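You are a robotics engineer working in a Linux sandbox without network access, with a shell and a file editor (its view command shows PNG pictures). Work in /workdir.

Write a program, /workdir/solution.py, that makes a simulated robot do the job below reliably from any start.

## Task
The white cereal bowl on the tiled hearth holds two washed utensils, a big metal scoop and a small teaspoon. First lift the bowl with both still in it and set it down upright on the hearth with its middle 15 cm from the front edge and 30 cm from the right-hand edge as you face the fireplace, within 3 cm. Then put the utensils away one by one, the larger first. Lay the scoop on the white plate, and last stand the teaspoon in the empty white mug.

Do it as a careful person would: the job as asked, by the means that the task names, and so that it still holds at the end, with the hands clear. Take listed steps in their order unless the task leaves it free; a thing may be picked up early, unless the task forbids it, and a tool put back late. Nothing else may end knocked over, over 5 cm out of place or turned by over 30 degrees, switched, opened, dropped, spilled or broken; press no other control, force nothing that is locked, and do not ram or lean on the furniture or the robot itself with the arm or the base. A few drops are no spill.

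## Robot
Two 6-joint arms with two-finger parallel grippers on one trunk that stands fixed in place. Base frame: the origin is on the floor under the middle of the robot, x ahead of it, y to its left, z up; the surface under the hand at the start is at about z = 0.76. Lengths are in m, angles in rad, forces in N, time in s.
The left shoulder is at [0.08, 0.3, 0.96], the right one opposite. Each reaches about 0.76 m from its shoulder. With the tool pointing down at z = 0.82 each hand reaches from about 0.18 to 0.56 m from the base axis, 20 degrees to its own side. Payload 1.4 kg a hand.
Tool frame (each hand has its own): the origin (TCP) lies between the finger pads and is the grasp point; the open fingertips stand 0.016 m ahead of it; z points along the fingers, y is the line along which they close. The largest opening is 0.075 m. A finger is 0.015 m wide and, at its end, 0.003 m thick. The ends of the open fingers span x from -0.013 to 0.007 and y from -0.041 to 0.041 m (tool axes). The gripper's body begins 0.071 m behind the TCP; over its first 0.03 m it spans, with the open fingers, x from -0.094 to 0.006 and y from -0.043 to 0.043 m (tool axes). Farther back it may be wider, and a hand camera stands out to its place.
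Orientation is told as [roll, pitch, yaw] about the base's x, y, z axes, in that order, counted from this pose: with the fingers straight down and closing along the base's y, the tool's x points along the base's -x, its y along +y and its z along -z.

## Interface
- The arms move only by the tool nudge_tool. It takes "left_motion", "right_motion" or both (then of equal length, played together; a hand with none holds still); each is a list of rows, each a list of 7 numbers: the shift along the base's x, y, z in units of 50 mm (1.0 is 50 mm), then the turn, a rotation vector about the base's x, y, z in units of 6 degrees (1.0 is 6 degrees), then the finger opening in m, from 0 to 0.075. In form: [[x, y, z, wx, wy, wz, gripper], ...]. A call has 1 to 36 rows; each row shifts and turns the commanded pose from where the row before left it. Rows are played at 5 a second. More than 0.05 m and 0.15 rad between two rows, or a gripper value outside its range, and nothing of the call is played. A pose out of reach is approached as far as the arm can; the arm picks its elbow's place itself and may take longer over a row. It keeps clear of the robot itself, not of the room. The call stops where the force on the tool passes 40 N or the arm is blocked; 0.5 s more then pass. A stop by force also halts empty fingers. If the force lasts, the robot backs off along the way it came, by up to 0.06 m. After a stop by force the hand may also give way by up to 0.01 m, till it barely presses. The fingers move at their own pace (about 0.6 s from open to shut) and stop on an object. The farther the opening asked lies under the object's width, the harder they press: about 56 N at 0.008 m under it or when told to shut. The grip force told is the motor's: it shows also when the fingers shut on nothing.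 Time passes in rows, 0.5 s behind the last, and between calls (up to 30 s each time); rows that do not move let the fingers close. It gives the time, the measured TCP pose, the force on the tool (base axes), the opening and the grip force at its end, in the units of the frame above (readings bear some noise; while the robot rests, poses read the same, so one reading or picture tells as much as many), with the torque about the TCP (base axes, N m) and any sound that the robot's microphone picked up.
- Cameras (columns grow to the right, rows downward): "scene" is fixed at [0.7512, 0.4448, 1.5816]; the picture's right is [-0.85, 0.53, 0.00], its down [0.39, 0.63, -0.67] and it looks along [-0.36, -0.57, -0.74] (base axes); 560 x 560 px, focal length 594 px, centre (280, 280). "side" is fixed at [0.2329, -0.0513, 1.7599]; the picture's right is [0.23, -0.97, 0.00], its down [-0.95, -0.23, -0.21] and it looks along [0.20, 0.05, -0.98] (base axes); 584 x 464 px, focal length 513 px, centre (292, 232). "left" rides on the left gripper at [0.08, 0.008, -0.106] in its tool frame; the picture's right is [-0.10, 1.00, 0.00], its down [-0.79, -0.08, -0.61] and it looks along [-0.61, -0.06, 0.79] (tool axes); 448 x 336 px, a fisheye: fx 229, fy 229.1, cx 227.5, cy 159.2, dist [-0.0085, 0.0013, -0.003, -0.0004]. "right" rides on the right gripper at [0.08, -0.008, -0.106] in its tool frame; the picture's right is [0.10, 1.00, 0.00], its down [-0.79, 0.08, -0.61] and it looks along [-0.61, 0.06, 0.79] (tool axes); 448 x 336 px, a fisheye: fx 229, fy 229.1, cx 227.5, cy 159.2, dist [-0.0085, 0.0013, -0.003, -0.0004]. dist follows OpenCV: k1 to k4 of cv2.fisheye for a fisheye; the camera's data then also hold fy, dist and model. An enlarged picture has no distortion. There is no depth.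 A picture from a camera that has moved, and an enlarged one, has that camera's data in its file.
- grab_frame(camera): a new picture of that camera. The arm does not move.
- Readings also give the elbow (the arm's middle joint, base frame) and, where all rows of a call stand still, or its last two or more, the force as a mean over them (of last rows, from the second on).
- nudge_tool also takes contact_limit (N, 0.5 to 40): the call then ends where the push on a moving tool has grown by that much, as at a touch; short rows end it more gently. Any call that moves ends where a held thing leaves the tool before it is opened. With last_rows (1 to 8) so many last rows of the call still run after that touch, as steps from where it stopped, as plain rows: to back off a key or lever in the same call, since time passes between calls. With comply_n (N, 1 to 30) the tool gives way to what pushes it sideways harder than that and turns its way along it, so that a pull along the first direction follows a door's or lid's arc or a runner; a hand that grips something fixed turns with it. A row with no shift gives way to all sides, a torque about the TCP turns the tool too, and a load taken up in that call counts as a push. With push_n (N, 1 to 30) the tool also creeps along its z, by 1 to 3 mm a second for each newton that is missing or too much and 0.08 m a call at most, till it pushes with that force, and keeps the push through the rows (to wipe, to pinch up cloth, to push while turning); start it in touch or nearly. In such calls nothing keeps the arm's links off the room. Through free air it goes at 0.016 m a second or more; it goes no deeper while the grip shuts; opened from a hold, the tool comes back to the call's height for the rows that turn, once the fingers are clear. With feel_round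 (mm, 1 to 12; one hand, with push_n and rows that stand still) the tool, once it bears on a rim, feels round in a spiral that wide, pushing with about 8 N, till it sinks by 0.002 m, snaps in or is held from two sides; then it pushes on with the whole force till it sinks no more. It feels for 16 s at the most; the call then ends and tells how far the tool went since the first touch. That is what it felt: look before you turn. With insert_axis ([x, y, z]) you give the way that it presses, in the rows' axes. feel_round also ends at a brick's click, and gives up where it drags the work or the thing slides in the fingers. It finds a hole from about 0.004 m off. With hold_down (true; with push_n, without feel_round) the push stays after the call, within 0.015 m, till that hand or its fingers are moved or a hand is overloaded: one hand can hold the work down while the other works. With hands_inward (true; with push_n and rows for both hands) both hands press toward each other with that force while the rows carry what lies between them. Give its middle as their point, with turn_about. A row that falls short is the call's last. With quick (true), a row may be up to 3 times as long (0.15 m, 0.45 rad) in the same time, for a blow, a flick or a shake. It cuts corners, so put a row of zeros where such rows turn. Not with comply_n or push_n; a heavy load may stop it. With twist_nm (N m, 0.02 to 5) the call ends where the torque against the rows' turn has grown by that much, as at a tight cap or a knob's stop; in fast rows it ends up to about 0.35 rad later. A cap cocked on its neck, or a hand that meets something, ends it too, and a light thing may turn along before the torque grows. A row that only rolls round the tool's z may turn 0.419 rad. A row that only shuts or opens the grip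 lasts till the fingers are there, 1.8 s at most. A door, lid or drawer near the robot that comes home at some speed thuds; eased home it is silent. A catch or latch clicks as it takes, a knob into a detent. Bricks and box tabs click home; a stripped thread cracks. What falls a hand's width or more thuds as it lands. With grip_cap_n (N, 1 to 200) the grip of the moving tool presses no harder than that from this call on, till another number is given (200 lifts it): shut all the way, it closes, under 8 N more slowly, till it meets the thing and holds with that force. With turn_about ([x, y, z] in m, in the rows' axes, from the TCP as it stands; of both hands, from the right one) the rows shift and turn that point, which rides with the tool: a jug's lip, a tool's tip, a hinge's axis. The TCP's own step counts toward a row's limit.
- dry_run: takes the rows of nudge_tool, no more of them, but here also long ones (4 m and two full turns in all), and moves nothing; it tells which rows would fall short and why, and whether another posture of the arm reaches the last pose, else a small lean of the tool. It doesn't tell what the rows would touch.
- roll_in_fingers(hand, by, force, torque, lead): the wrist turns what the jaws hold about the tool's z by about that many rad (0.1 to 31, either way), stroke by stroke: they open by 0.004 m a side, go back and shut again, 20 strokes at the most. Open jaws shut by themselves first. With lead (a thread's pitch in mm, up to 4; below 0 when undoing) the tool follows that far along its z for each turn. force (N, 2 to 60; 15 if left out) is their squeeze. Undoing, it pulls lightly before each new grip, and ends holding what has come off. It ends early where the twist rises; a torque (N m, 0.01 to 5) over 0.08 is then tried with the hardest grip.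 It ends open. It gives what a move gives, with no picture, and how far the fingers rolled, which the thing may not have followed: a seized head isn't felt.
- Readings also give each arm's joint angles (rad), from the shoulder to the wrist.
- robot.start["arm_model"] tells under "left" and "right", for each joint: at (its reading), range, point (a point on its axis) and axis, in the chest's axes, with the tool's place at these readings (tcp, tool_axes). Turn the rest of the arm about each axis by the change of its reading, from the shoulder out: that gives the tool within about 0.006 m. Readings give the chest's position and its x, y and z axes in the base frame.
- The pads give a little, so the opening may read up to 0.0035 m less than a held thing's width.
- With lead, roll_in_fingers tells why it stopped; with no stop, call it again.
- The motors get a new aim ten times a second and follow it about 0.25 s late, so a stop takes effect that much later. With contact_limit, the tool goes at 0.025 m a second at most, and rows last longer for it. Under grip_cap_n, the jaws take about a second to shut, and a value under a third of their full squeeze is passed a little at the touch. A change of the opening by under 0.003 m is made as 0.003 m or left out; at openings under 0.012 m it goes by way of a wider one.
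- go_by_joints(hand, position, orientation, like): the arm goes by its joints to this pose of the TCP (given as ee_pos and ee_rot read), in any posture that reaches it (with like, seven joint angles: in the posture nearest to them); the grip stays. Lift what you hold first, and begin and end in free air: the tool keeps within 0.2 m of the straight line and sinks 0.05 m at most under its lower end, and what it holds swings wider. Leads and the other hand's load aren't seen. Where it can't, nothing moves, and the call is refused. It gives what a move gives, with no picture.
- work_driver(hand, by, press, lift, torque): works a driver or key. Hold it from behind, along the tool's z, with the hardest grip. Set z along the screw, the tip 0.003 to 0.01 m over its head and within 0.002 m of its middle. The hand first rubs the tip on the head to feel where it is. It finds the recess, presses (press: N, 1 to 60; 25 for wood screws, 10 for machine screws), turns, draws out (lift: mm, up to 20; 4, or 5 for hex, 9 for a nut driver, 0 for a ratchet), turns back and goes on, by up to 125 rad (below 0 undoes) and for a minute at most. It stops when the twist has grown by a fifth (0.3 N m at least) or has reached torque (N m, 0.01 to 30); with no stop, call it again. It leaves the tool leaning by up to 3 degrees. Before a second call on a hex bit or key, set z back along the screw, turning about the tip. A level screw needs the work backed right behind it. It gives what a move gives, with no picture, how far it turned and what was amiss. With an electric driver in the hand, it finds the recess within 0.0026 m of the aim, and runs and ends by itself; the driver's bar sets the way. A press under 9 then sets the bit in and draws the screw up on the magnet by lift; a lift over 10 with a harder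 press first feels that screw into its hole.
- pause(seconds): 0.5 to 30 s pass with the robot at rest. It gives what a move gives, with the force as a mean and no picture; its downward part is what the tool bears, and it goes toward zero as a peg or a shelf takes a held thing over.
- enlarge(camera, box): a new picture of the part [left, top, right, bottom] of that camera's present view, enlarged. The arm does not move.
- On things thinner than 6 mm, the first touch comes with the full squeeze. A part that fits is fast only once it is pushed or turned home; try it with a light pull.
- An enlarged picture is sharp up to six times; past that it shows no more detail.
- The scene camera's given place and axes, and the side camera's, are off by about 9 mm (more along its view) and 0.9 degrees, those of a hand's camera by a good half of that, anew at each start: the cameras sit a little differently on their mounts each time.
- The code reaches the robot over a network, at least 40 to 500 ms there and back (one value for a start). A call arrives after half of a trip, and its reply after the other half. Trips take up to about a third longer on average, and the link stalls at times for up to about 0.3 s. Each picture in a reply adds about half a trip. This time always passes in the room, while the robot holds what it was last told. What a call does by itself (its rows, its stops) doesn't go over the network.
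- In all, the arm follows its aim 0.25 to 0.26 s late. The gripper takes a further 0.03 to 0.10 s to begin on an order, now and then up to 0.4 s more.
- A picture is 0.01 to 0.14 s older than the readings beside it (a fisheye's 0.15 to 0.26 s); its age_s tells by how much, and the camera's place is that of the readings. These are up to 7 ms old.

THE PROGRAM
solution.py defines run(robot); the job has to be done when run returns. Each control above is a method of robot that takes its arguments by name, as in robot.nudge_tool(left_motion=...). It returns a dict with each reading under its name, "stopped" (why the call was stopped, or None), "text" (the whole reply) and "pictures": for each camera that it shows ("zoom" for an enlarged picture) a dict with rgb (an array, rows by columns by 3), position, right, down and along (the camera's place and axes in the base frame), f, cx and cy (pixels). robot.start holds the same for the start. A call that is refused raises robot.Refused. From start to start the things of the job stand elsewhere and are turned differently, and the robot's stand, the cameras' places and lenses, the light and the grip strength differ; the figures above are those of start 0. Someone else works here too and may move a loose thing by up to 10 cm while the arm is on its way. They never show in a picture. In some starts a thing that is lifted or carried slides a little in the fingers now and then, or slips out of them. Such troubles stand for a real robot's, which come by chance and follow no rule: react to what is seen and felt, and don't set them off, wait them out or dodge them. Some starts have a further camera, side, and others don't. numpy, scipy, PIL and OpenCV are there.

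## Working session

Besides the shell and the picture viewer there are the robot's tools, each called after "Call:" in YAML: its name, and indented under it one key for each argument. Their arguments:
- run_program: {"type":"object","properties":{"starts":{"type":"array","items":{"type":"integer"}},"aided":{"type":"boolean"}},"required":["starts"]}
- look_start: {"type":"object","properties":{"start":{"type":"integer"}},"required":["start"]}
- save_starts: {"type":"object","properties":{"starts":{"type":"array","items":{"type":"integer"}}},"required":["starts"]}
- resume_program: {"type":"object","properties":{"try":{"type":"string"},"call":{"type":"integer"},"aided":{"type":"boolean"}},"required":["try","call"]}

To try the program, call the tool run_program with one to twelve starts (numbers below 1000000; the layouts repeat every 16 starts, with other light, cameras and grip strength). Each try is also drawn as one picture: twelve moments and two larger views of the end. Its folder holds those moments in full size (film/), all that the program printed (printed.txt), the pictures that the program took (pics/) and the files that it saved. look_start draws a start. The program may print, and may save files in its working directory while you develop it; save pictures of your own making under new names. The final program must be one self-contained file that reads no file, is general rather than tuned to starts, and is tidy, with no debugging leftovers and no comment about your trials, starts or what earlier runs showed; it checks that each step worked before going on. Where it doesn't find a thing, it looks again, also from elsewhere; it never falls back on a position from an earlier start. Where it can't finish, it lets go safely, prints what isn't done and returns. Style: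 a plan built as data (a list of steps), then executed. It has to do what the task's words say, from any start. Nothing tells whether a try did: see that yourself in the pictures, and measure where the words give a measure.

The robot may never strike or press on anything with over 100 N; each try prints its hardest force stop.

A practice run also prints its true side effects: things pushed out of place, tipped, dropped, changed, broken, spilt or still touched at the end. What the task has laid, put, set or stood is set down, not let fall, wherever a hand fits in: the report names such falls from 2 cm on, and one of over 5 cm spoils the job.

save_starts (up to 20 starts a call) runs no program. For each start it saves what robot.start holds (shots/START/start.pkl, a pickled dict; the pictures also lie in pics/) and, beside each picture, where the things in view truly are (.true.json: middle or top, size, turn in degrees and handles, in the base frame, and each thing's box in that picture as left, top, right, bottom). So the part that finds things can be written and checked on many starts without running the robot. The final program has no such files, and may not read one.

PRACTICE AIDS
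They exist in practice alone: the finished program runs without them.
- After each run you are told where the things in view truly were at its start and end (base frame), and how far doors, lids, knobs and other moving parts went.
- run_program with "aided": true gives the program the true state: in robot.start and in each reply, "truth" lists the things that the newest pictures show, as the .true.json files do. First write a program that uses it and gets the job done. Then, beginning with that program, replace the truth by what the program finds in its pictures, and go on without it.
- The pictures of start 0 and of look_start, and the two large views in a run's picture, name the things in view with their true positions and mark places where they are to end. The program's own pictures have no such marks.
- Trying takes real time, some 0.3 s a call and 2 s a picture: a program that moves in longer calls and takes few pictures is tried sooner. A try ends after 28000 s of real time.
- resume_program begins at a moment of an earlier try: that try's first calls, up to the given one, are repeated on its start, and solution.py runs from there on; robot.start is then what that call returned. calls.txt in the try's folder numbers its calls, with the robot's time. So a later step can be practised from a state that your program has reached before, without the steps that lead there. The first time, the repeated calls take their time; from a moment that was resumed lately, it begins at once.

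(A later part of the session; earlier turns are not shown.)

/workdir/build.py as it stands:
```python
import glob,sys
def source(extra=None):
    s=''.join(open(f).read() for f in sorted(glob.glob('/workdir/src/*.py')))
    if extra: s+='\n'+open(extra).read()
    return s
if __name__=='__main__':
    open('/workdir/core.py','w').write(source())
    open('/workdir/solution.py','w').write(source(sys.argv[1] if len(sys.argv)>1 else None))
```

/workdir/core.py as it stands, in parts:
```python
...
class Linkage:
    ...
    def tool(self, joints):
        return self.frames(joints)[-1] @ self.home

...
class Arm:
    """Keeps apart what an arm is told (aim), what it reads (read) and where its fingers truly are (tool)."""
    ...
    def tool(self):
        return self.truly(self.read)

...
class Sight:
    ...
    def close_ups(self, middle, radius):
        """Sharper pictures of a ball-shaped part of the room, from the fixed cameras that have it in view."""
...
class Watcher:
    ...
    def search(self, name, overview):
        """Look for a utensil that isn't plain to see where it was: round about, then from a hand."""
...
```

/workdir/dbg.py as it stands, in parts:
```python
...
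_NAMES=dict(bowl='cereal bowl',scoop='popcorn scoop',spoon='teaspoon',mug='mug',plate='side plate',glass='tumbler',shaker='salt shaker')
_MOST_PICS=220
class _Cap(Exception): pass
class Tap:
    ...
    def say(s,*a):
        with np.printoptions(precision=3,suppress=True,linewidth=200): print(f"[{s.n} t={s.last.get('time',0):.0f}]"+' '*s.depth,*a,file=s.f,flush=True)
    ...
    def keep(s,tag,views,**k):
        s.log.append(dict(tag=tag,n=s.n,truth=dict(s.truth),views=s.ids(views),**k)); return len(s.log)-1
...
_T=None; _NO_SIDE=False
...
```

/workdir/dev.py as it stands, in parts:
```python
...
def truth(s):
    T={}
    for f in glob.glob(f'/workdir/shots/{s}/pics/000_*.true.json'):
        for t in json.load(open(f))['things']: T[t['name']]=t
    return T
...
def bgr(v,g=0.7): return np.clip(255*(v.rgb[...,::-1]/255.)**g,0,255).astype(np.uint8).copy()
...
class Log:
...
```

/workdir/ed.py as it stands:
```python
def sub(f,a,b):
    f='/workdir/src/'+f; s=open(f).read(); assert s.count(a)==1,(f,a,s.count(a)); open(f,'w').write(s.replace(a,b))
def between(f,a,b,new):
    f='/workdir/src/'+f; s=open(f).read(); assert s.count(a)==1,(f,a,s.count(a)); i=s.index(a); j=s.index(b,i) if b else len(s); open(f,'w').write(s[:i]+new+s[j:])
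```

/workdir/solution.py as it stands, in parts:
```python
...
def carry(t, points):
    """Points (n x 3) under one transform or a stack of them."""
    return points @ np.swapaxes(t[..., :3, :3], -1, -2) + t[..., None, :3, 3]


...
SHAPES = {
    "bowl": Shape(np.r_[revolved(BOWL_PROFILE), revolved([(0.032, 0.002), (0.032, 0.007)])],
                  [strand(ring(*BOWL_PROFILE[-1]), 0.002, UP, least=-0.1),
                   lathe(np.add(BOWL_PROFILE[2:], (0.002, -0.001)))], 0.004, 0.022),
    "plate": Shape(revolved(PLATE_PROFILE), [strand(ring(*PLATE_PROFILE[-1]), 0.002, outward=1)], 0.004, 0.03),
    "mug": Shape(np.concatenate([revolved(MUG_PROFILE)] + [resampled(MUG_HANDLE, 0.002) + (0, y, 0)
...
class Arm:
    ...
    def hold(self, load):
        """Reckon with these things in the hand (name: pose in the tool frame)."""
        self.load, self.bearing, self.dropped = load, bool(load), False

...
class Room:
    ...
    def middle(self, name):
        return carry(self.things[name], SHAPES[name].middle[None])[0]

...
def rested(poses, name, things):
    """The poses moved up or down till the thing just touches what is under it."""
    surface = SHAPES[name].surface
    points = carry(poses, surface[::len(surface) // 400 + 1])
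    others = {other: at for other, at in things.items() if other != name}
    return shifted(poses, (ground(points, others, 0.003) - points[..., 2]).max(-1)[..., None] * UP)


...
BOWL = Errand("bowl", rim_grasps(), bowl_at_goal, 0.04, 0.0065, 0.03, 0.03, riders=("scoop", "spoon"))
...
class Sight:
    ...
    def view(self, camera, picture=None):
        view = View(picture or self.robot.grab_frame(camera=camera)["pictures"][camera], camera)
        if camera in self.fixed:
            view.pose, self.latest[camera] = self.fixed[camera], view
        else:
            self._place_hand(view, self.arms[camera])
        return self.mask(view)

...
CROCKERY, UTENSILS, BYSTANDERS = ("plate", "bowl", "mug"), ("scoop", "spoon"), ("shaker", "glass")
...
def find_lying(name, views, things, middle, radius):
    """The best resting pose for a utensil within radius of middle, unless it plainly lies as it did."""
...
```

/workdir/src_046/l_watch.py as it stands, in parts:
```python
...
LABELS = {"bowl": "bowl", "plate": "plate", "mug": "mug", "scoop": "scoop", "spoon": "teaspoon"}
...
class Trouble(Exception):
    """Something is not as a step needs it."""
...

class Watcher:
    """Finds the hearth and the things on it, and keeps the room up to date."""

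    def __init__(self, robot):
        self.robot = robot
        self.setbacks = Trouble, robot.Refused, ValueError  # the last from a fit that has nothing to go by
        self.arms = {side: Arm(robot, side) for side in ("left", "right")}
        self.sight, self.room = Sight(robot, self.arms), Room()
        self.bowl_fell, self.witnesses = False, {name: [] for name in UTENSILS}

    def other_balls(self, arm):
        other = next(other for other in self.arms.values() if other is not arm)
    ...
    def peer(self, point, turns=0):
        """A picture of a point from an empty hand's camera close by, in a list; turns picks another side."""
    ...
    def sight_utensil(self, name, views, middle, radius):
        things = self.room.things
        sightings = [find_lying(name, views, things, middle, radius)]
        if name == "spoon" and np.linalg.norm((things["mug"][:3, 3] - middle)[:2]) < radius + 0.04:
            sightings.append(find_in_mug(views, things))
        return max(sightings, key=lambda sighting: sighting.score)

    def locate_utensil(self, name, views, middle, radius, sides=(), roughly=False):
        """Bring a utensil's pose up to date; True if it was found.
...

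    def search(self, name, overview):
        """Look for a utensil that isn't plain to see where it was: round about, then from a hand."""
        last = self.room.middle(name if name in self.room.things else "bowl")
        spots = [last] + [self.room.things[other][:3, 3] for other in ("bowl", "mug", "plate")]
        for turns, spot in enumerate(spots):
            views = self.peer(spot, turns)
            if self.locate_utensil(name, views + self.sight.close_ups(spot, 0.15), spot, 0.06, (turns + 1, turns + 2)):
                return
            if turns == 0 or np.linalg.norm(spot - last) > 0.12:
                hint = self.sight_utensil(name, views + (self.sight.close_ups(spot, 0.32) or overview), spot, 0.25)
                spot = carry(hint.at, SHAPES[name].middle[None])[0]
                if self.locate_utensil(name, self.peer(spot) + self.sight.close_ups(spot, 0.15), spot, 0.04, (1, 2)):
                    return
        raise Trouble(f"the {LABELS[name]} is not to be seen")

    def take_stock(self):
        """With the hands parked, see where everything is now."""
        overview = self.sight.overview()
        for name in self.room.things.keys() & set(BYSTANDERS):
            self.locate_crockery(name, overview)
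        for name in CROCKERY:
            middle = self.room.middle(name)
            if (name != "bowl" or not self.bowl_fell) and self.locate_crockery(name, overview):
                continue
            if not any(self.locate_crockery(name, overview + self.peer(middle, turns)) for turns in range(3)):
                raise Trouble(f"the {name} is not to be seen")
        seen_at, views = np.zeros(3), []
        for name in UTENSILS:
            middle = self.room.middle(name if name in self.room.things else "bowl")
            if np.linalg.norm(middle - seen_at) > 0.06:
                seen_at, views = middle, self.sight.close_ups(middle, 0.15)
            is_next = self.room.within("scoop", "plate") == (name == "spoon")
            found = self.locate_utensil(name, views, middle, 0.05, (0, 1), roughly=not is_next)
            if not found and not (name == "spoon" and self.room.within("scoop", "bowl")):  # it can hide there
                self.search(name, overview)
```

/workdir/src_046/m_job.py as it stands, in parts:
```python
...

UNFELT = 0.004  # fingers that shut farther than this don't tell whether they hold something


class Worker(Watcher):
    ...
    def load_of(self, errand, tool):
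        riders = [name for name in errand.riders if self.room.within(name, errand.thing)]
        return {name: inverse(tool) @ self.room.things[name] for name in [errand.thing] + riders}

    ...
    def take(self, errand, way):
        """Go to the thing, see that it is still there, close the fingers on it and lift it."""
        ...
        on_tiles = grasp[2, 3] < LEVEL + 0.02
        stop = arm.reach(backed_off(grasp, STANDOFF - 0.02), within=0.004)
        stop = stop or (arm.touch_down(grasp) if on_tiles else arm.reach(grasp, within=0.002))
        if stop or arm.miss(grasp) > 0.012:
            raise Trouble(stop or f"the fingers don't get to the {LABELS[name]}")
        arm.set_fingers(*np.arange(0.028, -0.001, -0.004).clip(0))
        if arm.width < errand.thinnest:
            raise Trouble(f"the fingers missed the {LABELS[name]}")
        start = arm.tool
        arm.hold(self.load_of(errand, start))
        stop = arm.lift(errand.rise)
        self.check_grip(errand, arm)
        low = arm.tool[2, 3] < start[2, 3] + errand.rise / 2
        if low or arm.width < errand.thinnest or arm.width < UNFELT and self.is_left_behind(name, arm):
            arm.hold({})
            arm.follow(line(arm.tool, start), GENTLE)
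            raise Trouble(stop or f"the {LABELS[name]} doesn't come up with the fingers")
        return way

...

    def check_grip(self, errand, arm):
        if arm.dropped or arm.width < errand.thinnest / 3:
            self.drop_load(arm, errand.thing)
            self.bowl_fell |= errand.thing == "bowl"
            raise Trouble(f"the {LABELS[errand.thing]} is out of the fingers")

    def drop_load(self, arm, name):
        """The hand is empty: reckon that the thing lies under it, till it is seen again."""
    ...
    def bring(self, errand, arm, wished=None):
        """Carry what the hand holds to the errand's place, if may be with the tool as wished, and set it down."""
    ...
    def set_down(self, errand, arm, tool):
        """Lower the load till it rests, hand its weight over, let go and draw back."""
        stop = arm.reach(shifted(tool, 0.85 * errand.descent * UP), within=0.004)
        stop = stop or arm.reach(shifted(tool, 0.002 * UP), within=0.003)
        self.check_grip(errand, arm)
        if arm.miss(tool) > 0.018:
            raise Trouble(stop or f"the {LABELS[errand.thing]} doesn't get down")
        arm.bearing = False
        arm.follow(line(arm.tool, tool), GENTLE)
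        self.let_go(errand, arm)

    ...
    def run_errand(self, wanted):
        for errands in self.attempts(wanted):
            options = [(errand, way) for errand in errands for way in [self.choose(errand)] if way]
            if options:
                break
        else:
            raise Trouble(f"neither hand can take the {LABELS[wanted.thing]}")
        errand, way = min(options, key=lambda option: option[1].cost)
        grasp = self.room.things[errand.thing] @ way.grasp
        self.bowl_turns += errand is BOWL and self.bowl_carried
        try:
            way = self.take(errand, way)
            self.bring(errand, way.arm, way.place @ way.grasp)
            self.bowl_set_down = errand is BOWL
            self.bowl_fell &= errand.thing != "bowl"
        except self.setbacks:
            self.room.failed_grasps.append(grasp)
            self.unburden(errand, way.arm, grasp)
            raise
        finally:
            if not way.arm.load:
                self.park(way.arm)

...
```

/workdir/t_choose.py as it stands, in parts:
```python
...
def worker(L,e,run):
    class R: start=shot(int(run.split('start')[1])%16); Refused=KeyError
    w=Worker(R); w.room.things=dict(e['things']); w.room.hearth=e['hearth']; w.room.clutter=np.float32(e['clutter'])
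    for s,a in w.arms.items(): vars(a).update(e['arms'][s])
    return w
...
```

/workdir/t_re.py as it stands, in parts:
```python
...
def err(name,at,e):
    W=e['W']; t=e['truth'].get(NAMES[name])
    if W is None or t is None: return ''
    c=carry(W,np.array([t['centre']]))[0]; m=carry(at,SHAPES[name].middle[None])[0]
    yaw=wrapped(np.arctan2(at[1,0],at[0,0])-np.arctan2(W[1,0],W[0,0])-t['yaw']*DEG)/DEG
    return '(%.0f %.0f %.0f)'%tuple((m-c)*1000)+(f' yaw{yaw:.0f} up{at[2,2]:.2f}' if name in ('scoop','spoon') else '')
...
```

```bash
cd /workdir; python - <<'E'
# width history whenever the bowl is held, over all logged runs
import glob,re
for f in sorted(glob.glob('runs/0[2-4]*/log.txt')):
    ws=[];out=[]
    for l in open(f):
        m=re.search(r'play (\d+) tool \[(.*?)\].* w(\S+) lag',l)
        if m: ws.append((float(m.group(3)),float(m.group(2).split()[2])))
        elif ('> let_go' in l) and ws:
            out.append(ws); ws=[]
    for ws in out:
        w=[x[0] for x in ws]
        if max(w)-min(w)>0.0012: print(f.split('/')[1],' '.join('%.1f@%.0f'%(a*1000,(b-0.818)*1000) for a,b in ws))
E
grep -l "lag" runs/0[2-4]*/log.txt | wc -l
```

```text
023_start6 14.8@2 5.2@21 5.2@13 4.9@14 4.9@18 0.0@106
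027_start17 10.8@19 0.0@98
027_start6 12.8@25 11.3@28 11.3@19 11.3@21 11.3@21 11.3@-1 11.0@-3
027_start9 12.3@21 10.5@25 10.5@24 10.5@21 10.5@1 10.5@-1
033_start17 10.7@17 3.2@23 3.2@29 3.2@26 3.2@8 3.1@5
034_start35 11.0@17 11.0@39 9.7@26 9.7@16 9.7@16 9.7@-4 9.7@-7
034_start35 12.3@26 11.7@21 11.7@32 11.7@28 11.7@24 11.4@20 11.4@11 10.6@0 10.3@0
036_start15 10.4@22 9.7@34 9.7@27 9.7@26 9.7@23 4.3@15 4.3@15 4.3@12 4.3@11
037_start32 12.2@28 8.7@35 8.7@23 8.7@26 8.7@24 8.7@7 8.7@2
037_start43 10.8@27 2.9@32 2.9@39 2.9@40 2.9@14 2.9@13
038_start102 11.8@23 10.6@31 10.6@20 10.6@20 10.6@23 10.6@23 10.6@0 10.2@-4
038_start103 9.5@22 2.9@37 2.9@31 2.9@11 2.9@8
039_start115 12.6@23 4.3@31 4.3@30 4.3@16 4.3@26 4.3@33 4.3@27 4.3@11 4.3@10 4.3@8 4.3@6
040_start104 11.7@26 11.7@33 11.7@15 11.7@19 11.7@19 11.7@4 11.7@0 11.7@0 10.3@-4
043_start147 11.5@25 10.4@45 9.5@26 9.5@13 9.5@23 9.5@19 9.5@3 9.5@1 9.5@-4
044_start83 12.7@22 12.7@36 11.2@34 11.2@21 11.1@18 11.1@6 11.1@-2 11.1@-8
044_start99 10.0@19 10.0@33 4.1@29 3.7@16 3.7@31 3.7@29 3.7@15 3.7@7 3.6@5
045_start115 13.3@22 0.0@65
047_start205 12.0@26 24.0@67 0.0@44
81
```

```bash
cd /workdir; for d in runs/*; do s=${d##*start}; if [ $((s%16)) = 13 ] && [ -f $d/log.txt ]; then echo "== $d"; grep -m1 "< take Way" $d/log.txt | cut -c1-140; grep "lag \[" $d/log.txt | head -4 | cut -c1-140; fi; done; sed -n '/^class Log/,$p' dev.py
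cat dbg.py > exp_carry.py; cat >> exp_carry.py <<'E'
_play2=Arm.play
def _fine(self,aims):
    if 'bowl' not in self.load or getattr(self,'_lifted',0)==0:
        s=_play2(self,aims); self._lifted=int('bowl' in self.load)
        if self._lifted: _T.say('grip',_T.last[self.side+'_gripper_force'],_T.last[self.side+'_torque'])
        return s
    for k in range(0,len(aims),4):
        s=_play2(self,aims[k:k+4]); _T.say('grip',_T.last[self.side+'_gripper_force'],_T.last[self.side+'_torque'],[(n,_T.truth[_NAMES[n]]['centre']) for n in ('bowl','scoop','shaker')])
        _T.keep('fine',_T.worker.sight.close_ups(self.tool[:3,3],0.2),things=dict(_T.worker.room.things),tool=self.tool,load=dict(self.load))
        if s: break
    raise _Cap('enough')
Arm.play=_fine
E
python build.py exp_carry.py
```

```text
== runs/031_start13
[35 t=116]  < take Way(right cost6.67 grasp[-0.063 -0.03   0.058] place(0.423 -0.309 0.760 hd45 dip-0 up1.00)) 0s
[35 t=116]   play 24 tool [ 0.57  -0.026  0.844] F [-11.2  -5.2  -4.3] w0.0122 lag [0.036 0.117]
[41 t=127]   play 19 tool [ 0.478 -0.169  0.884] F [-0.5  0.9 -5.7] w0.0122 lag [0.033 0.118]
[42 t=132]   play 22 tool [ 0.4   -0.376  0.853] F [ 0.8 -0.6 -2. ] w0.0122 lag [0.011 0.058]
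[48 t=139]    play 5 tool [ 0.396 -0.377  0.843] F [ 1.6 -0.2 -3. ] w0.0122 lag [0.011 0.055]
== runs/036_start29
[34 t=130]  < take Way(right cost3.71 grasp[-0.058 -0.039  0.058] place(0.404 -0.294 0.760 hd-75 dip-0 up1.00)) 1s
[34 t=130]   play 24 tool [ 0.555 -0.021  0.842] F [-2.4 -1.3 -2.6] w0.0122 lag [0.035 0.11 ]
[40 t=144]   play 34 tool [ 0.351 -0.248  0.848] F [-0.2  0.2 -2.4] w0.0122 lag [0.015 0.075]
[46 t=151]    play 5 tool [ 0.344 -0.251  0.839] F [ 2.1  1.8 -4.3] w0.0122 lag [0.018 0.071]
[47 t=153]    play 4 tool [ 0.344 -0.251  0.84 ] F [-0.5  0.8 -7.2] w0.0122 lag [0.022 0.077]
== runs/040_start109
[34 t=115]  < take Way(right cost3.89 grasp[-0.063 -0.03   0.058] place(0.402 -0.303 0.760 hd30 dip-0 up1.00)) 1s
[34 t=115]   play 23 tool [ 0.55  -0.021  0.843] F [-5.4 -2.3 -3.2] w0.0120 lag [0.037 0.119]
[40 t=125]   play 21 tool [ 0.473 -0.17   0.88 ] F [ 2.5  0.9 -4.1] w0.0120 lag [0.029 0.103]
[41 t=130]   play 21 tool [ 0.364 -0.362  0.852] F [ 0.8 -0.3 -2. ] w0.0120 lag [0.011 0.067]
[47 t=136]    play 5 tool [ 0.361 -0.362  0.842] F [-1.6  1.4 -4.2] w0.0120 lag [0.012 0.052]
== runs/047_start205
[40 t=162]  < take Way(right cost3.93 grasp[-0.063 -0.03   0.058] place(0.397 -0.292 0.760 hd44 dip-0 up1.00)) 1s
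[40 t=162]   play 23 tool [ 0.549 -0.013  0.844] F [-7.8 -4.1 -2.4] w0.0120 lag [0.035 0.111]
[46 t=174]   play 24 tool [ 0.484 -0.164  0.885] F [ 7.1  2.2 -2. ] w0.0240 lag [0.019 0.052]
[48 t=179]   play 21 tool [ 0.376 -0.353  0.862] F [-0.6 -0.3  1. ] w0.0000 lag [0.001 0.001]
class Log:
    def __init__(s,name):
        s.dir=f'/workdir/runs/{name}'; d=pickle.load(open(s.dir+'/log.pkl','rb')); s.log=d['log']; s.raw=d['views']; s.cache={}
    def view(s,i):
        if i not in s.cache:
            d=dict(s.raw[i]); d['rgb']=cv2.imdecode(d['rgb'],1); h,w=d['rgb'].shape[:2]; d['hidden']=np.unpackbits(d['hidden'])[:h*w].reshape(h,w); s.cache[i]=revive(d); s.cache[i].tiles,s.cache[i].hearth=[(e['tiles'],e['hearth']) for e in s.log if e['tag']=='hearth'][-1]
        return s.cache[i]
    def views(s,e): return [s.view(i) for i in (s.log[e] if isinstance(e,int) else e)['views']]
```

Call:
run_program:
  starts: [205]
  aided: true

```text
start 205: the program ran to its end; ended at 177 s after 66 calls; force stops 0; side effects: snack bowl is still touched; picture: runs/048_start205/film.png
truly, at the start (base frame, m): cereal bowl middle [0.61, 0.013, 0.794], turned -90.0 degrees; hearth front strip top [0.395, 0.35, 0.76], turned -90.0 degrees; popcorn scoop middle [0.635, 0.01, 0.841], turned -77.0 degrees; side plate middle [0.402, 0.298, 0.77], turned -169.0 degrees; teaspoon middle [0.61, 0.012, 0.824], turned -90.0 degrees; mug middle [0.38, -0.065, 0.807], turned -135.0 degrees; tumbler middle [0.61, -0.35, 0.806], turned -90.0 degrees; salt shaker middle [0.59, -0.127, 0.804], turned -90.0 degrees; popcorn bowl middle [0.715, 0.487, 0.825], turned -90.0 degrees
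truly, at the end (base frame, m): cereal bowl middle [0.498, -0.101, 0.858], turned -38.0 degrees; hearth front strip top [0.395, 0.35, 0.76], turned -90.0 degrees; popcorn scoop middle [0.52, -0.086, 0.904], turned -25.0 degrees; side plate middle [0.402, 0.298, 0.77], turned -169.0 degrees; teaspoon middle [0.499, -0.102, 0.888], turned -38.0 degrees; mug middle [0.38, -0.065, 0.807], turned -135.0 degrees; salt shaker middle [0.59, -0.127, 0.804], turned -90.0 degrees; tumbler middle [0.61, -0.35, 0.806], turned -90.0 degrees
truly, parts that move: orange can ring pull turns from 0 (shut) to 100 (open) degrees: -0 at the start, -0 to -0 on the way, -0 at the end; recorder pause button slides from 0 (shut) to 2 (open) mm: -0 at the start, -0 to -0 on the way, -0 at the end; recorder record button slides from 0 (shut) to 2 (open) mm: -0 at the start, -0 to -0 on the way, -0 at the end; cassette slot flap turns from 0 (shut) to 90 (open) degrees: -0 at the start, -0 to -0 on the way, -0 at the end; selector sixth input button slides from 0 (shut) to 3 (open) mm: -0 at the start, -0 to -0 on the way, -0 at the end; recorder fast forward button slides from 0 (shut) to 2 (open) mm: -0 at the start, -0 to -0 on the way, -0 at the end; recorder counter reset button slides from 0 (shut) to 2 (open) mm: -0 at the start, -0 to -0 on the way, -0 at the end
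^^^^^^^^^^^^^^^^^^^^^^^^^^^^
  File "solution.py", line 2431, in f
    try: r=fn(self,*a)
           ~~^^^^^^^^^
  File "solution.py", line 2184, in bring
    self.travel(arm, above)
    ~~~~~~~~~~~^^^^^^^^^^^^
  File "solution.py", line 1844, in travel
    stop = arm.follow(path, STEADY if "bowl" in arm.load else EASY if arm.load else BRISK)
  File "solution.py", line 831, in follow
    return self.follow(path[:half + 1], pace) or self.follow(path[half:], pace)
           ~~~~~~~~~~~^^^^^^^^^^^^^^^^^^^^^^^
  File "solution.py", line 829, in follow
    return self.play(rows)
           ~~~~~~~~~^^^^^^
  File "solution.py", line 2468, in _fine
    raise _Cap('enough')
<run_path>._Cap: enough
```

```bash
cd /workdir; python build.py; grep -n "grip\|lag \[\|route right" runs/048_start205/log.txt | tail -18 | cut -c1-230
```

```text
61:[30 t=108]   route right [ 0.529 -0.025  0.874] cost0.00 top0.978 
67:[40 t=156]   play 23 tool [ 0.548 -0.013  0.844] F [-3.5 -2.  -2.8] w0.0120 lag [0.036 0.116]
68:[40 t=156]   grip 39.6 [-0.13, 0.37, 0.06]
81:[45 t=156]   route right [ 0.373 -0.359  0.845] cost3.62 top0.887 
82:[46 t=164]   play 4 tool [ 0.545 -0.015  0.846] F [-5.6 -2.6 -7.6] w0.0120 lag [0.055 0.149]
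83:[46 t=164]   grip 38.8 [-0.04, 0.16, 0.03] [('bowl', [0.608, 0.015, 0.825]), ('scoop', [0.633, 0.006, 0.872]), ('shaker', [0.59, -0.127, 0.804])]
84:[49 t=166]   play 4 tool [ 0.533 -0.038  0.864] F [-3.  -0.3 -6.5] w0.0120 lag [0.047 0.136]
85:[49 t=166]   grip 39.5 [-0.23, 0.21, -0.16] [('bowl', [0.588, 0.004, 0.844]), ('scoop', [0.614, 0.0, 0.891]), ('shaker', [0.59, -0.127, 0.804])]
86:[52 t=168]   play 4 tool [ 0.52  -0.062  0.876] F [10.   3.7 -4. ] w0.0120 lag [0.043 0.134]
87:[52 t=168]   grip 40.1 [-0.33, 0.3, -0.05] [('bowl', [0.566, -0.01, 0.853]), ('scoop', [0.593, -0.009, 0.9]), ('shaker', [0.59, -0.127, 0.804])]
88:[55 t=170]   play 4 tool [ 0.507 -0.089  0.877] F [ 9.9  3.  -5.2] w0.0120 lag [0.038 0.119]
89:[55 t=170]   grip 39.5 [-0.46, 0.17, 0.04] [('bowl', [0.543, -0.029, 0.855]), ('scoop', [0.568, -0.023, 0.902]), ('shaker', [0.59, -0.127, 0.804])]
90:[58 t=173]   play 4 tool [ 0.496 -0.126  0.88 ] F [-8.9 -2.  -6.6] w0.0120 lag [0.031 0.105]
91:[58 t=173]   grip 39.4 [-0.47, 0.0, -0.1] [('bowl', [0.519, -0.06, 0.859]), ('scoop', [0.543, -0.048, 0.906]), ('shaker', [0.59, -0.127, 0.804])]
92:[61 t=175]   play 4 tool [ 0.487 -0.166  0.879] F [13.8  2.3 -3.4] w0.0120 lag [0.028 0.09 ]
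93:[61 t=175]   grip 39.4 [-0.46, 0.09, -0.09] [('bowl', [0.501, -0.097, 0.858]), ('scoop', [0.523, -0.082, 0.904]), ('shaker', [0.59, -0.127, 0.804])]
94:[64 t=176]   play 1 tool [ 0.485 -0.168  0.879] F [-1.4 -0.1 -5.9] w0.0120 lag [0.028 0.091]
95:[64 t=176]   grip 39.2 [-0.4, 0.07, -0.09] [('bowl', [0.499, -0.1, 0.858]), ('scoop', [0.521, -0.085, 0.905]), ('shaker', [0.59, -0.127, 0.804])]
```

```bash
cd /workdir; python - <<'E'
from ed import *
sub('l_watch.py','''        self.bowl_fell, self.witnesses = False, {name: [] for name in UTENSILS}
''','''        self.bowl_fell, self.witnesses = False, {name: [] for name in UTENSILS}
        self.trail = []  # the places where things were taken up, the latest first
''')
between('l_watch.py','    def search(self, name, overview):','    def take_stock(self):','''    def search(self, name, overview):
        """Look for a utensil that isn't plain to see: where it should be, back along its way, in the crockery."""
        last = self.room.middle(name if name in self.room.things else "bowl")
        spots = [last] + [spot for spot in self.trail if is_elsewhere(spot, [last])]
        spots, swept = spots + [self.room.things[other][:3, 3] for other in ("bowl", "mug", "plate")], []
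        for turns, spot in enumerate(spots):
            views = self.peer(spot, turns)
            if self.locate_utensil(name, views + self.sight.close_ups(spot, 0.15), spot, 0.06, (turns + 1, turns + 2)):
                return
            if is_elsewhere(spot, swept):
                swept.append(spot)
                hint = self.sight_utensil(name, views + (self.sight.close_ups(spot, 0.32) or overview), spot, 0.25)
                spot = carry(hint.at, SHAPES[name].middle[None])[0]
                if self.locate_utensil(name, self.peer(spot) + self.sight.close_ups(spot, 0.15), spot, 0.04, (1, 2)):
                    return
        raise Trouble(f"the {LABELS[name]} is not to be seen")

''')
sub('l_watch.py','''class Watcher:
''','''def is_elsewhere(spot, others):
    return all(np.linalg.norm(spot - other) > 0.12 for other in others)


class Watcher:
''')
sub('m_job.py','''UNFELT = 0.004  # fingers that shut farther than this don't tell whether they hold something
''','''UNFELT = 0.004  # fingers that shut farther than this don't tell whether they hold something
PRIED = 0.018  # a bowl that tips in the fingers pries them farther apart than this
''')
sub('m_job.py','''        start = arm.tool
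        arm.hold(self.load_of(errand, start))
''','''        start, middle = arm.tool, self.room.middle(name)
        self.trail = [middle] + [spot for spot in self.trail if is_elsewhere(spot, [middle])]
        arm.hold(self.load_of(errand, start))
''')
sub('m_job.py','''    def check_grip(self, errand, arm):
        if arm.dropped or arm.width < errand.thinnest / 3:
            self.drop_load(arm, errand.thing)
            self.bowl_fell |= errand.thing == "bowl"
            raise''','''    def check_grip(self, errand, arm):
        lost = arm.dropped or arm.width < errand.thinnest / 3
        self.bowl_fell |= errand.thing == "bowl" and (lost or arm.width > PRIED)
        if lost:
            self.drop_load(arm, errand.thing)
            raise''')
sub('m_job.py','''            way = self.take(errand, way)
            self.bring(errand, way.arm, way.place @ way.grasp)
            self.bowl_set_down = errand is BOWL
            self.bowl_fell &= errand.thing != "bowl"
''','''            way = self.take(errand, way)
            self.bowl_fell &= errand.thing != "bowl"
            self.bring(errand, way.arm, way.place @ way.grasp)
            self.bowl_set_down = errand is BOWL
''')
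sub('m_job.py','''            arm.bearing = False
            down = rested(''','''            arm.bearing = False
            self.bowl_fell |= name == "bowl"
            down = rested(''')
E
python build.py; diff final_046.py solution.py; cat > t_s205.py <<'E'
from t_re import *
L=Log('047_start205')
e=L.log[63]; print(e['tag'],e['name'],e['things'].keys())
things=dict(e['things']); vs=[L.view(24),L.view(25)]
spot=np.array([0.611,0.016,0.794])
for name in ('scoop','spoon'):
    for rad in (0.06,0.25):
        t=time.time(); r=find_lying(name,vs,things,spot,rad); print(name,rad,'%.2f %.2f %.2f %.2f'%(r.score,r.seen,r.agrees,r.second),err(name,r.at,e),'%.0fs'%(time.time()-t),flush=True)
    things[name]=r.at
E
python t_s205.py
```

```text
1821a1822,1825
> def is_elsewhere(spot, others):
>     return all(np.linalg.norm(spot - other) > 0.12 for other in others)
> 
> 
1830a1835
>         self.trail = []  # the places where things were taken up, the latest first
1981c1986
<         """Look for a utensil that isn't plain to see where it was: round about, then from a hand."""
---
>         """Look for a utensil that isn't plain to see: where it should be, back along its way, in the crockery."""
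1983c1988,1989
<         spots = [last] + [self.room.things[other][:3, 3] for other in ("bowl", "mug", "plate")]
---
>         spots = [last] + [spot for spot in self.trail if is_elsewhere(spot, [last])]
>         spots, swept = spots + [self.room.things[other][:3, 3] for other in ("bowl", "mug", "plate")], []
1988c1994,1995
<             if turns == 0 or np.linalg.norm(spot - last) > 0.12:
---
>             if is_elsewhere(spot, swept):
>                 swept.append(spot)
2018a2026
> PRIED = 0.018  # a bowl that tips in the fingers pries them farther apart than this
2094c2102,2103
<         start = arm.tool
---
>         start, middle = arm.tool, self.room.middle(name)
>         self.trail = [middle] + [spot for spot in self.trail if is_elsewhere(spot, [middle])]
2115c2124,2126
<         if arm.dropped or arm.width < errand.thinnest / 3:
---
>         lost = arm.dropped or arm.width < errand.thinnest / 3
>         self.bowl_fell |= errand.thing == "bowl" and (lost or arm.width > PRIED)
>         if lost:
2117d2127
<             self.bowl_fell |= errand.thing == "bowl"
2217a2228
>             self.bowl_fell |= name == "bowl"
2251a2263
>             self.bowl_fell &= errand.thing != "bowl"
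2254d2265
<             self.bowl_fell &= errand.thing != "bowl"
find_lying scoop dict_keys(['plate', 'bowl', 'mug', 'shaker', 'glass', 'scoop', 'spoon'])
scoop 0.06 0.53 1.46 0.64 0.38 (-0 1 -1) yaw-0 up0.98 6s
scoop 0.25 0.53 1.46 0.64 0.39 (-0 1 -2) yaw-0 up0.98 23s
spoon 0.06 0.40 0.90 0.66 0.24 (-1 -1 -1) yaw2 up0.96 6s
spoon 0.25 0.39 0.90 0.66 0.24 (-1 -1 -1) yaw3 up0.96 20s
```

```bash
cd /workdir; sed -i 's/^_MOST_PICS=220/_MOST_PICS=260/' dbg.py; python build.py dbg.py
```

```text
(no output)
```

Call:
run_program:
  starts: [205,17,6]
  aided: true

```text
start 205: the program ran to its end; ended at 332 s after 130 calls; force stops 0; side effects: none; picture: runs/049_start205/film.png
truly, at the start (base frame, m): cereal bowl middle [0.61, 0.013, 0.794], turned -90.0 degrees; hearth front strip top [0.395, 0.35, 0.76], turned -90.0 degrees; popcorn scoop middle [0.635, 0.01, 0.841], turned -77.0 degrees; side plate middle [0.402, 0.298, 0.77], turned -169.0 degrees; teaspoon middle [0.61, 0.012, 0.824], turned -90.0 degrees; mug middle [0.38, -0.065, 0.807], turned -135.0 degrees; tumbler middle [0.61, -0.35, 0.806], turned -90.0 degrees; salt shaker middle [0.59, -0.127, 0.804], turned -90.0 degrees; popcorn bowl middle [0.715, 0.487, 0.825], turned -90.0 degrees
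truly, at the end (base frame, m): cereal bowl middle [0.398, -0.295, 0.794], turned -44.0 degrees; hearth front strip top [0.395, 0.35, 0.76], turned -90.0 degrees; popcorn scoop middle [0.422, 0.28, 0.789], turned -43.0 degrees; side plate middle [0.402, 0.298, 0.77], turned -169.0 degrees; teaspoon middle [0.401, -0.075, 0.832], turned 111.0 degrees; mug middle [0.38, -0.065, 0.807], turned -135.0 degrees; tumbler middle [0.61, -0.35, 0.806], turned -90.0 degrees
truly, parts that move: orange can ring pull turns from 0 (shut) to 100 (open) degrees: -0 at the start, -0 to -0 on the way, -0 at the end; recorder pause button slides from 0 (shut) to 2 (open) mm: -0 at the start, -0 to -0 on the way, -0 at the end; recorder record button slides from 0 (shut) to 2 (open) mm: -0 at the start, -0 to -0 on the way, -0 at the end; cassette slot flap turns from 0 (shut) to 90 (open) degrees: -0 at the start, -0 to -0 on the way, -0 at the end; selector sixth input button slides from 0 (shut) to 3 (open) mm: -0 at the start, -0 to -0 on the way, -0 at the end; recorder stop button slides from 0 (shut) to 2 (open) mm: -0 at the start, -0 to -0 on the way, -0 at the end; recorder fast forward button slides from 0 (shut) to 2 (open) mm: -0 at the start, -0 to -0 on the way, -0 at the end
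All done.

start 17: the program ran to its end; ended at 331 s after 129 calls; force stops 0; side effects: none; picture: runs/049_start17/film.png
truly, at the start (base frame, m): cereal bowl middle [0.66, 0.088, 0.794], turned -90.0 degrees; hearth front strip top [0.445, 0.4, 0.76], turned -90.0 degrees; popcorn scoop middle [0.683, 0.085, 0.841], turned -79.0 degrees; side plate middle [0.448, 0.282, 0.77], turned 81.0 degrees; teaspoon middle [0.66, 0.087, 0.824], turned -90.0 degrees; mug middle [0.399, 0.035, 0.807], turned 134.0 degrees; tumbler middle [0.66, -0.3, 0.806], turned -90.0 degrees; salt shaker middle [0.64, -0.052, 0.804], turned -90.0 degrees; popcorn bowl middle [0.765, 0.537, 0.825], turned -90.0 degrees
truly, at the end (base frame, m): cereal bowl middle [0.454, -0.252, 0.794], turned -109.0 degrees; hearth front strip top [0.445, 0.4, 0.76], turned -90.0 degrees; popcorn scoop middle [0.465, 0.259, 0.788], turned -55.0 degrees; side plate middle [0.448, 0.282, 0.77], turned 81.0 degrees; teaspoon middle [0.43, 0.017, 0.83], turned 174.0 degrees; mug middle [0.399, 0.035, 0.807], turned 134.0 degrees
truly, parts that move: orange can ring pull turns from 0 (shut) to 100 (open) degrees: -0 at the start, -0 to -0 on the way, -0 at the end
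All done.

start 6: the program ran to its end; ended at 320 s after 134 calls; force stops 0; side effects: none; picture: runs/049_start6/film.png
truly, at the start (base frame, m): cereal bowl middle [0.71, -0.03, 0.794], turned -90.0 degrees; hearth front strip top [0.495, 0.35, 0.76], turned -90.0 degrees; popcorn scoop middle [0.734, -0.033, 0.841], turned -78.0 degrees; side plate middle [0.556, 0.211, 0.77], turned 151.0 degrees; teaspoon middle [0.71, -0.031, 0.824], turned -90.0 degrees; mug middle [0.451, -0.147, 0.807], turned 177.0 degrees; tumbler middle [0.71, -0.35, 0.806], turned -90.0 degrees; salt shaker middle [0.69, -0.17, 0.804], turned -90.0 degrees
truly, at the end (base frame, m): cereal bowl middle [0.501, -0.297, 0.794], turned -135.0 degrees; hearth front strip top [0.495, 0.35, 0.76], turned -90.0 degrees; popcorn scoop middle [0.552, 0.195, 0.792], turned -105.0 degrees; side plate middle [0.556, 0.211, 0.77], turned 151.0 degrees; teaspoon middle [0.49, -0.15, 0.828], turned 172.0 degrees; mug middle [0.457, -0.146, 0.807], turned 167.0 degrees
truly, parts that move: orange can ring pull turns from 0 (shut) to 100 (open) degrees: -0 at the start, -0 to -0 on the way, -0 at the end
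All done.
```

```bash
cd /workdir; python build.py; sed -n '/> run_errand spoon/,$p' runs/049_start6/log.txt | grep -v "glass\|shaker\|plate\|standing bowl" | cut -c1-190 | tail -42
```

```text
[97 t=247]   #120 find_lying spoon v[51, 52, 50] sc0.50 seen0.87 ag0.86 2nd0.17 (0.500 -0.298 0.823 hd-131 dip-5 up0.95) ERR(-1 -0 -2) yaw-2 
[99 t=252]   reach miss [-1.265 -0.024 -1.349 -0.239  0.06   0.115] F [-8.9 -2.1  0.9]
[103 t=259]   reach miss [ 0.902 -1.278 -0.415 -0.167 -0.238  0.135] F [-6.3 -1.6  4. ]
[104 t=263]   fingers 0.0 w0.0017
[105 t=267]   play 20 tool [ 0.523 -0.274  0.855] F [2.1 1.1 1. ] w0.0017
[106 t=271]   play 14 tool [ 0.523 -0.274  0.865] F [-6.5 -3.  -0.7] w0.0017
[107 t=271]   hand view [53] right placed doubt0.2 [-0.36   1.352 -1.804 -0.038  0.021  0.153]
[109 t=271]   #129 find_lying spoon v[54, 55, 53] sc0.20 seen0.96 ag0.38 2nd0.05 (0.502 -0.318 0.805 hd-137 dip-14 up0.76) ERR(1 -23 -66) yaw1 5s
[109 t=271]   #130 find_held spoon v[54, 55, 53] sc0.17 seen0.42 ag0.93 2nd0.00 (0.496 -0.303 0.852 hd-130 dip-0 up0.24) ERR(-5 -8 -19) yaw9 
[109 t=271]  < take Way(right cost1.96 grasp[-0.035  0.     0.003] place(0.471 -0.147 0.837 hd180 dip76 up0.24)) 8s
[109 t=271]  > bring spoon right [ 0.477 -0.147  0.872]
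[109 t=271]   > look_round spoon right .
[110 t=271]    hand view [56] right placed doubt0.2 [-0.095  0.058 -0.02  -0.011  0.037 -0.025]
[114 t=271]    #132 find_held spoon v[57, 58, 56] sc0.17 seen0.38 ag0.86 2nd0.00 (0.499 -0.297 0.863 hd-132 dip-4 up0.23) ERR(-2 -1 -8) yaw7 
[114 t=271]    #136 find_standing mug v[57, 58, 56, 59, 60] sc1.68 seen3.43 ag0.70 2nd0.49 (0.465 -0.147 0.760 hd177 dip-0 up1.00) ERR(-2 -1 2) yaw-0 
[114 t=271]   < look_round [] 5s
[114 t=271]   route right [ 0.477 -0.149  0.975] cost0.14 top0.984 
[115 t=290]   play 24 tool [ 0.478 -0.151  0.973] F [ 3.5  1.7 -0.2] w0.0017
[115 t=290]   > look_round spoon right .
[116 t=290]    hand view [61] right placed doubt0.4 [ 3.382  0.638  1.244  0.094 -0.307  0.057]
[120 t=290]    #141 find_held spoon v[62, 63, 61] sc0.23 seen1.10 ag0.49 2nd0.18 (0.467 -0.145 0.948 hd177 dip71 up0.08) ERR(1 4 3) yaw16 
[120 t=290]    #145 find_standing mug v[62, 63, 61, 64, 65] sc1.26 seen2.71 ag0.68 2nd0.42 (0.465 -0.147 0.760 hd177 dip-0 up1.00) ERR(-1 -2 2) yaw-0 
[120 t=290]   < look_round [] 5s
[120 t=290]   > set_down spoon right [ 0.483 -0.152  0.864]
[121 t=299]    play 7 tool [ 0.482 -0.151  0.959] F [-0.9  0.1  1.9] w0.0017
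[122 t=300]    play 4 tool [ 0.482 -0.152  0.955] F [-1.   0.3  0.8] w0.0017
[122 t=300]    reach miss [-0.595  0.199  1.256  0.357 -0.6    0.401] F [-1.   0.3  0.8]
[123 t=304]    play 15 tool [ 0.484 -0.152  0.888] F [-2.3 -1.3  3.6] w0.0014
[124 t=306]    play 7 tool [ 0.482 -0.153  0.865] F [-0.5 -0.8  3.4] w0.0014
[124 t=306]    reach miss [-0.664 -0.572 -0.962  0.194 -0.182  0.004] F [-0.5 -0.8  3.4]
[125 t=307]    play 4 tool [ 0.483 -0.154  0.866] F [-1.1  0.   2.7] w0.0014
[125 t=307]    > let_go spoon right
[126 t=309]     fingers 0.03 w0.0299
[127 t=311]  > park right
[127 t=311]   route right [ 0.28 -0.55  0.98] cost0.48 top1.089 
[128 t=316] > take_stock
[130 t=316]  #164 find_standing mug v[66, 67] sc0.55 seen1.44 ag0.57 2nd0.36 (0.470 -0.149 0.760 hd177 dip-0 up1.00) ERR(-3 -4 2) yaw10 
[130 t=316]  #165 find_standing mug v[66, 67] sc0.66 seen1.44 ag0.65 2nd0.42 (0.470 -0.149 0.760 hd168 dip-0 up1.00) ERR(-2 -2 2) yaw0 
[132 t=316]  #166 find_lying scoop v[68, 69] sc0.71 seen1.37 ag0.85 2nd0.41 (0.541 0.177 0.791 hd-104 dip-1 up0.99) ERR(-1 1 -3) yaw0 
[134 t=316]  #167 find_lying spoon v[70, 71] sc0.09 seen1.52 ag0.31 2nd0.15 (0.492 -0.111 0.771 hd169 dip-1 up-0.81) ERR(3 37 -57) yaw-3 4s
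[134 t=316]  #168 find_in_mug spoon v[70, 71] sc0.32 seen0.66 ag0.76 2nd0.16 (0.488 -0.152 0.827 hd170 dip58 up0.49) ERR(-1 -4 -1) yaw-2 
[134 t=316] END pics 72 cpu 126.663750179 MB 395
```

```bash
cd /workdir; cat > t_mugmove.py <<'E'
from dev import *; import sys
for f in sorted(glob.glob('runs/0[34]*/log.pkl')):
    try: d=pickle.load(open(f,'rb'))['log']
    except Exception as x: continue
    seq=[(e['n'],e['truth']['mug']) for e in d if 'truth' in e and 'mug' in e['truth']]
    if not seq: continue
    out=[]
    for (n0,a),(n1,b) in zip(seq,seq[1:]):
        m=np.linalg.norm(np.subtract(a['centre'],b['centre']))*1000; y=(b['yaw']-a['yaw']+180)%360-180
        if m>1.5 or abs(y)>1.5: out.append(f'{n0}-{n1}: {m:.0f}mm {y:.0f}deg')
    if out: print(f.split('/')[1],out,'of',seq[-1][0])
E
python t_mugmove.py; ls runs/0[34]*/log.pkl | wc -l; cat > t_v6.py <<'E'
from dev import *; from core import *
L=Log('049_start6'); ims=[cv2.resize(bgr(L.view(i)),(520,440)) for i in (62,63,61,70,71,66)]
cv2.imwrite('/tmp/m6.png',np.vstack([np.hstack(ims[:3]),np.hstack(ims[3:])]))
e=[e for e in L.log if e['tag']=='play' and e['n'] in (125,126,127,128)]
np.set_printoptions(precision=3,suppress=True)
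for x in e: print(x['n'],x['tool'][:3],x['force'])
E
python t_v6.py
```

```text
034_start30 ['96-101: 22mm 5deg', '142-149: 41mm 4deg'] of 155
037_start42 ['45-55: 68mm -1deg'] of 287
040_start122 ['122-134: 3mm -3deg'] of 138
042_start131 ['115-118: 82mm 4deg'] of 183
049_start6 ['120-130: 6mm -10deg'] of 134
77
125 [[-0.194  0.028  0.981  0.483]
 [-0.038  0.999 -0.036 -0.154]
 [-0.98  -0.044 -0.193  0.866]] [-1.1, 0.0, 2.7]
127 [[-0.2    0.028  0.979  0.446]
 [-0.039  0.999 -0.037 -0.151]
 [-0.979 -0.045 -0.199  0.909]] [3.6, 1.4, -1.1]
128 [[-0.59   0.786  0.183  0.279]
 [ 0.748  0.618 -0.241 -0.552]
 [-0.302 -0.005 -0.953  0.978]] [-1.6, 3.6, -0.2]
```

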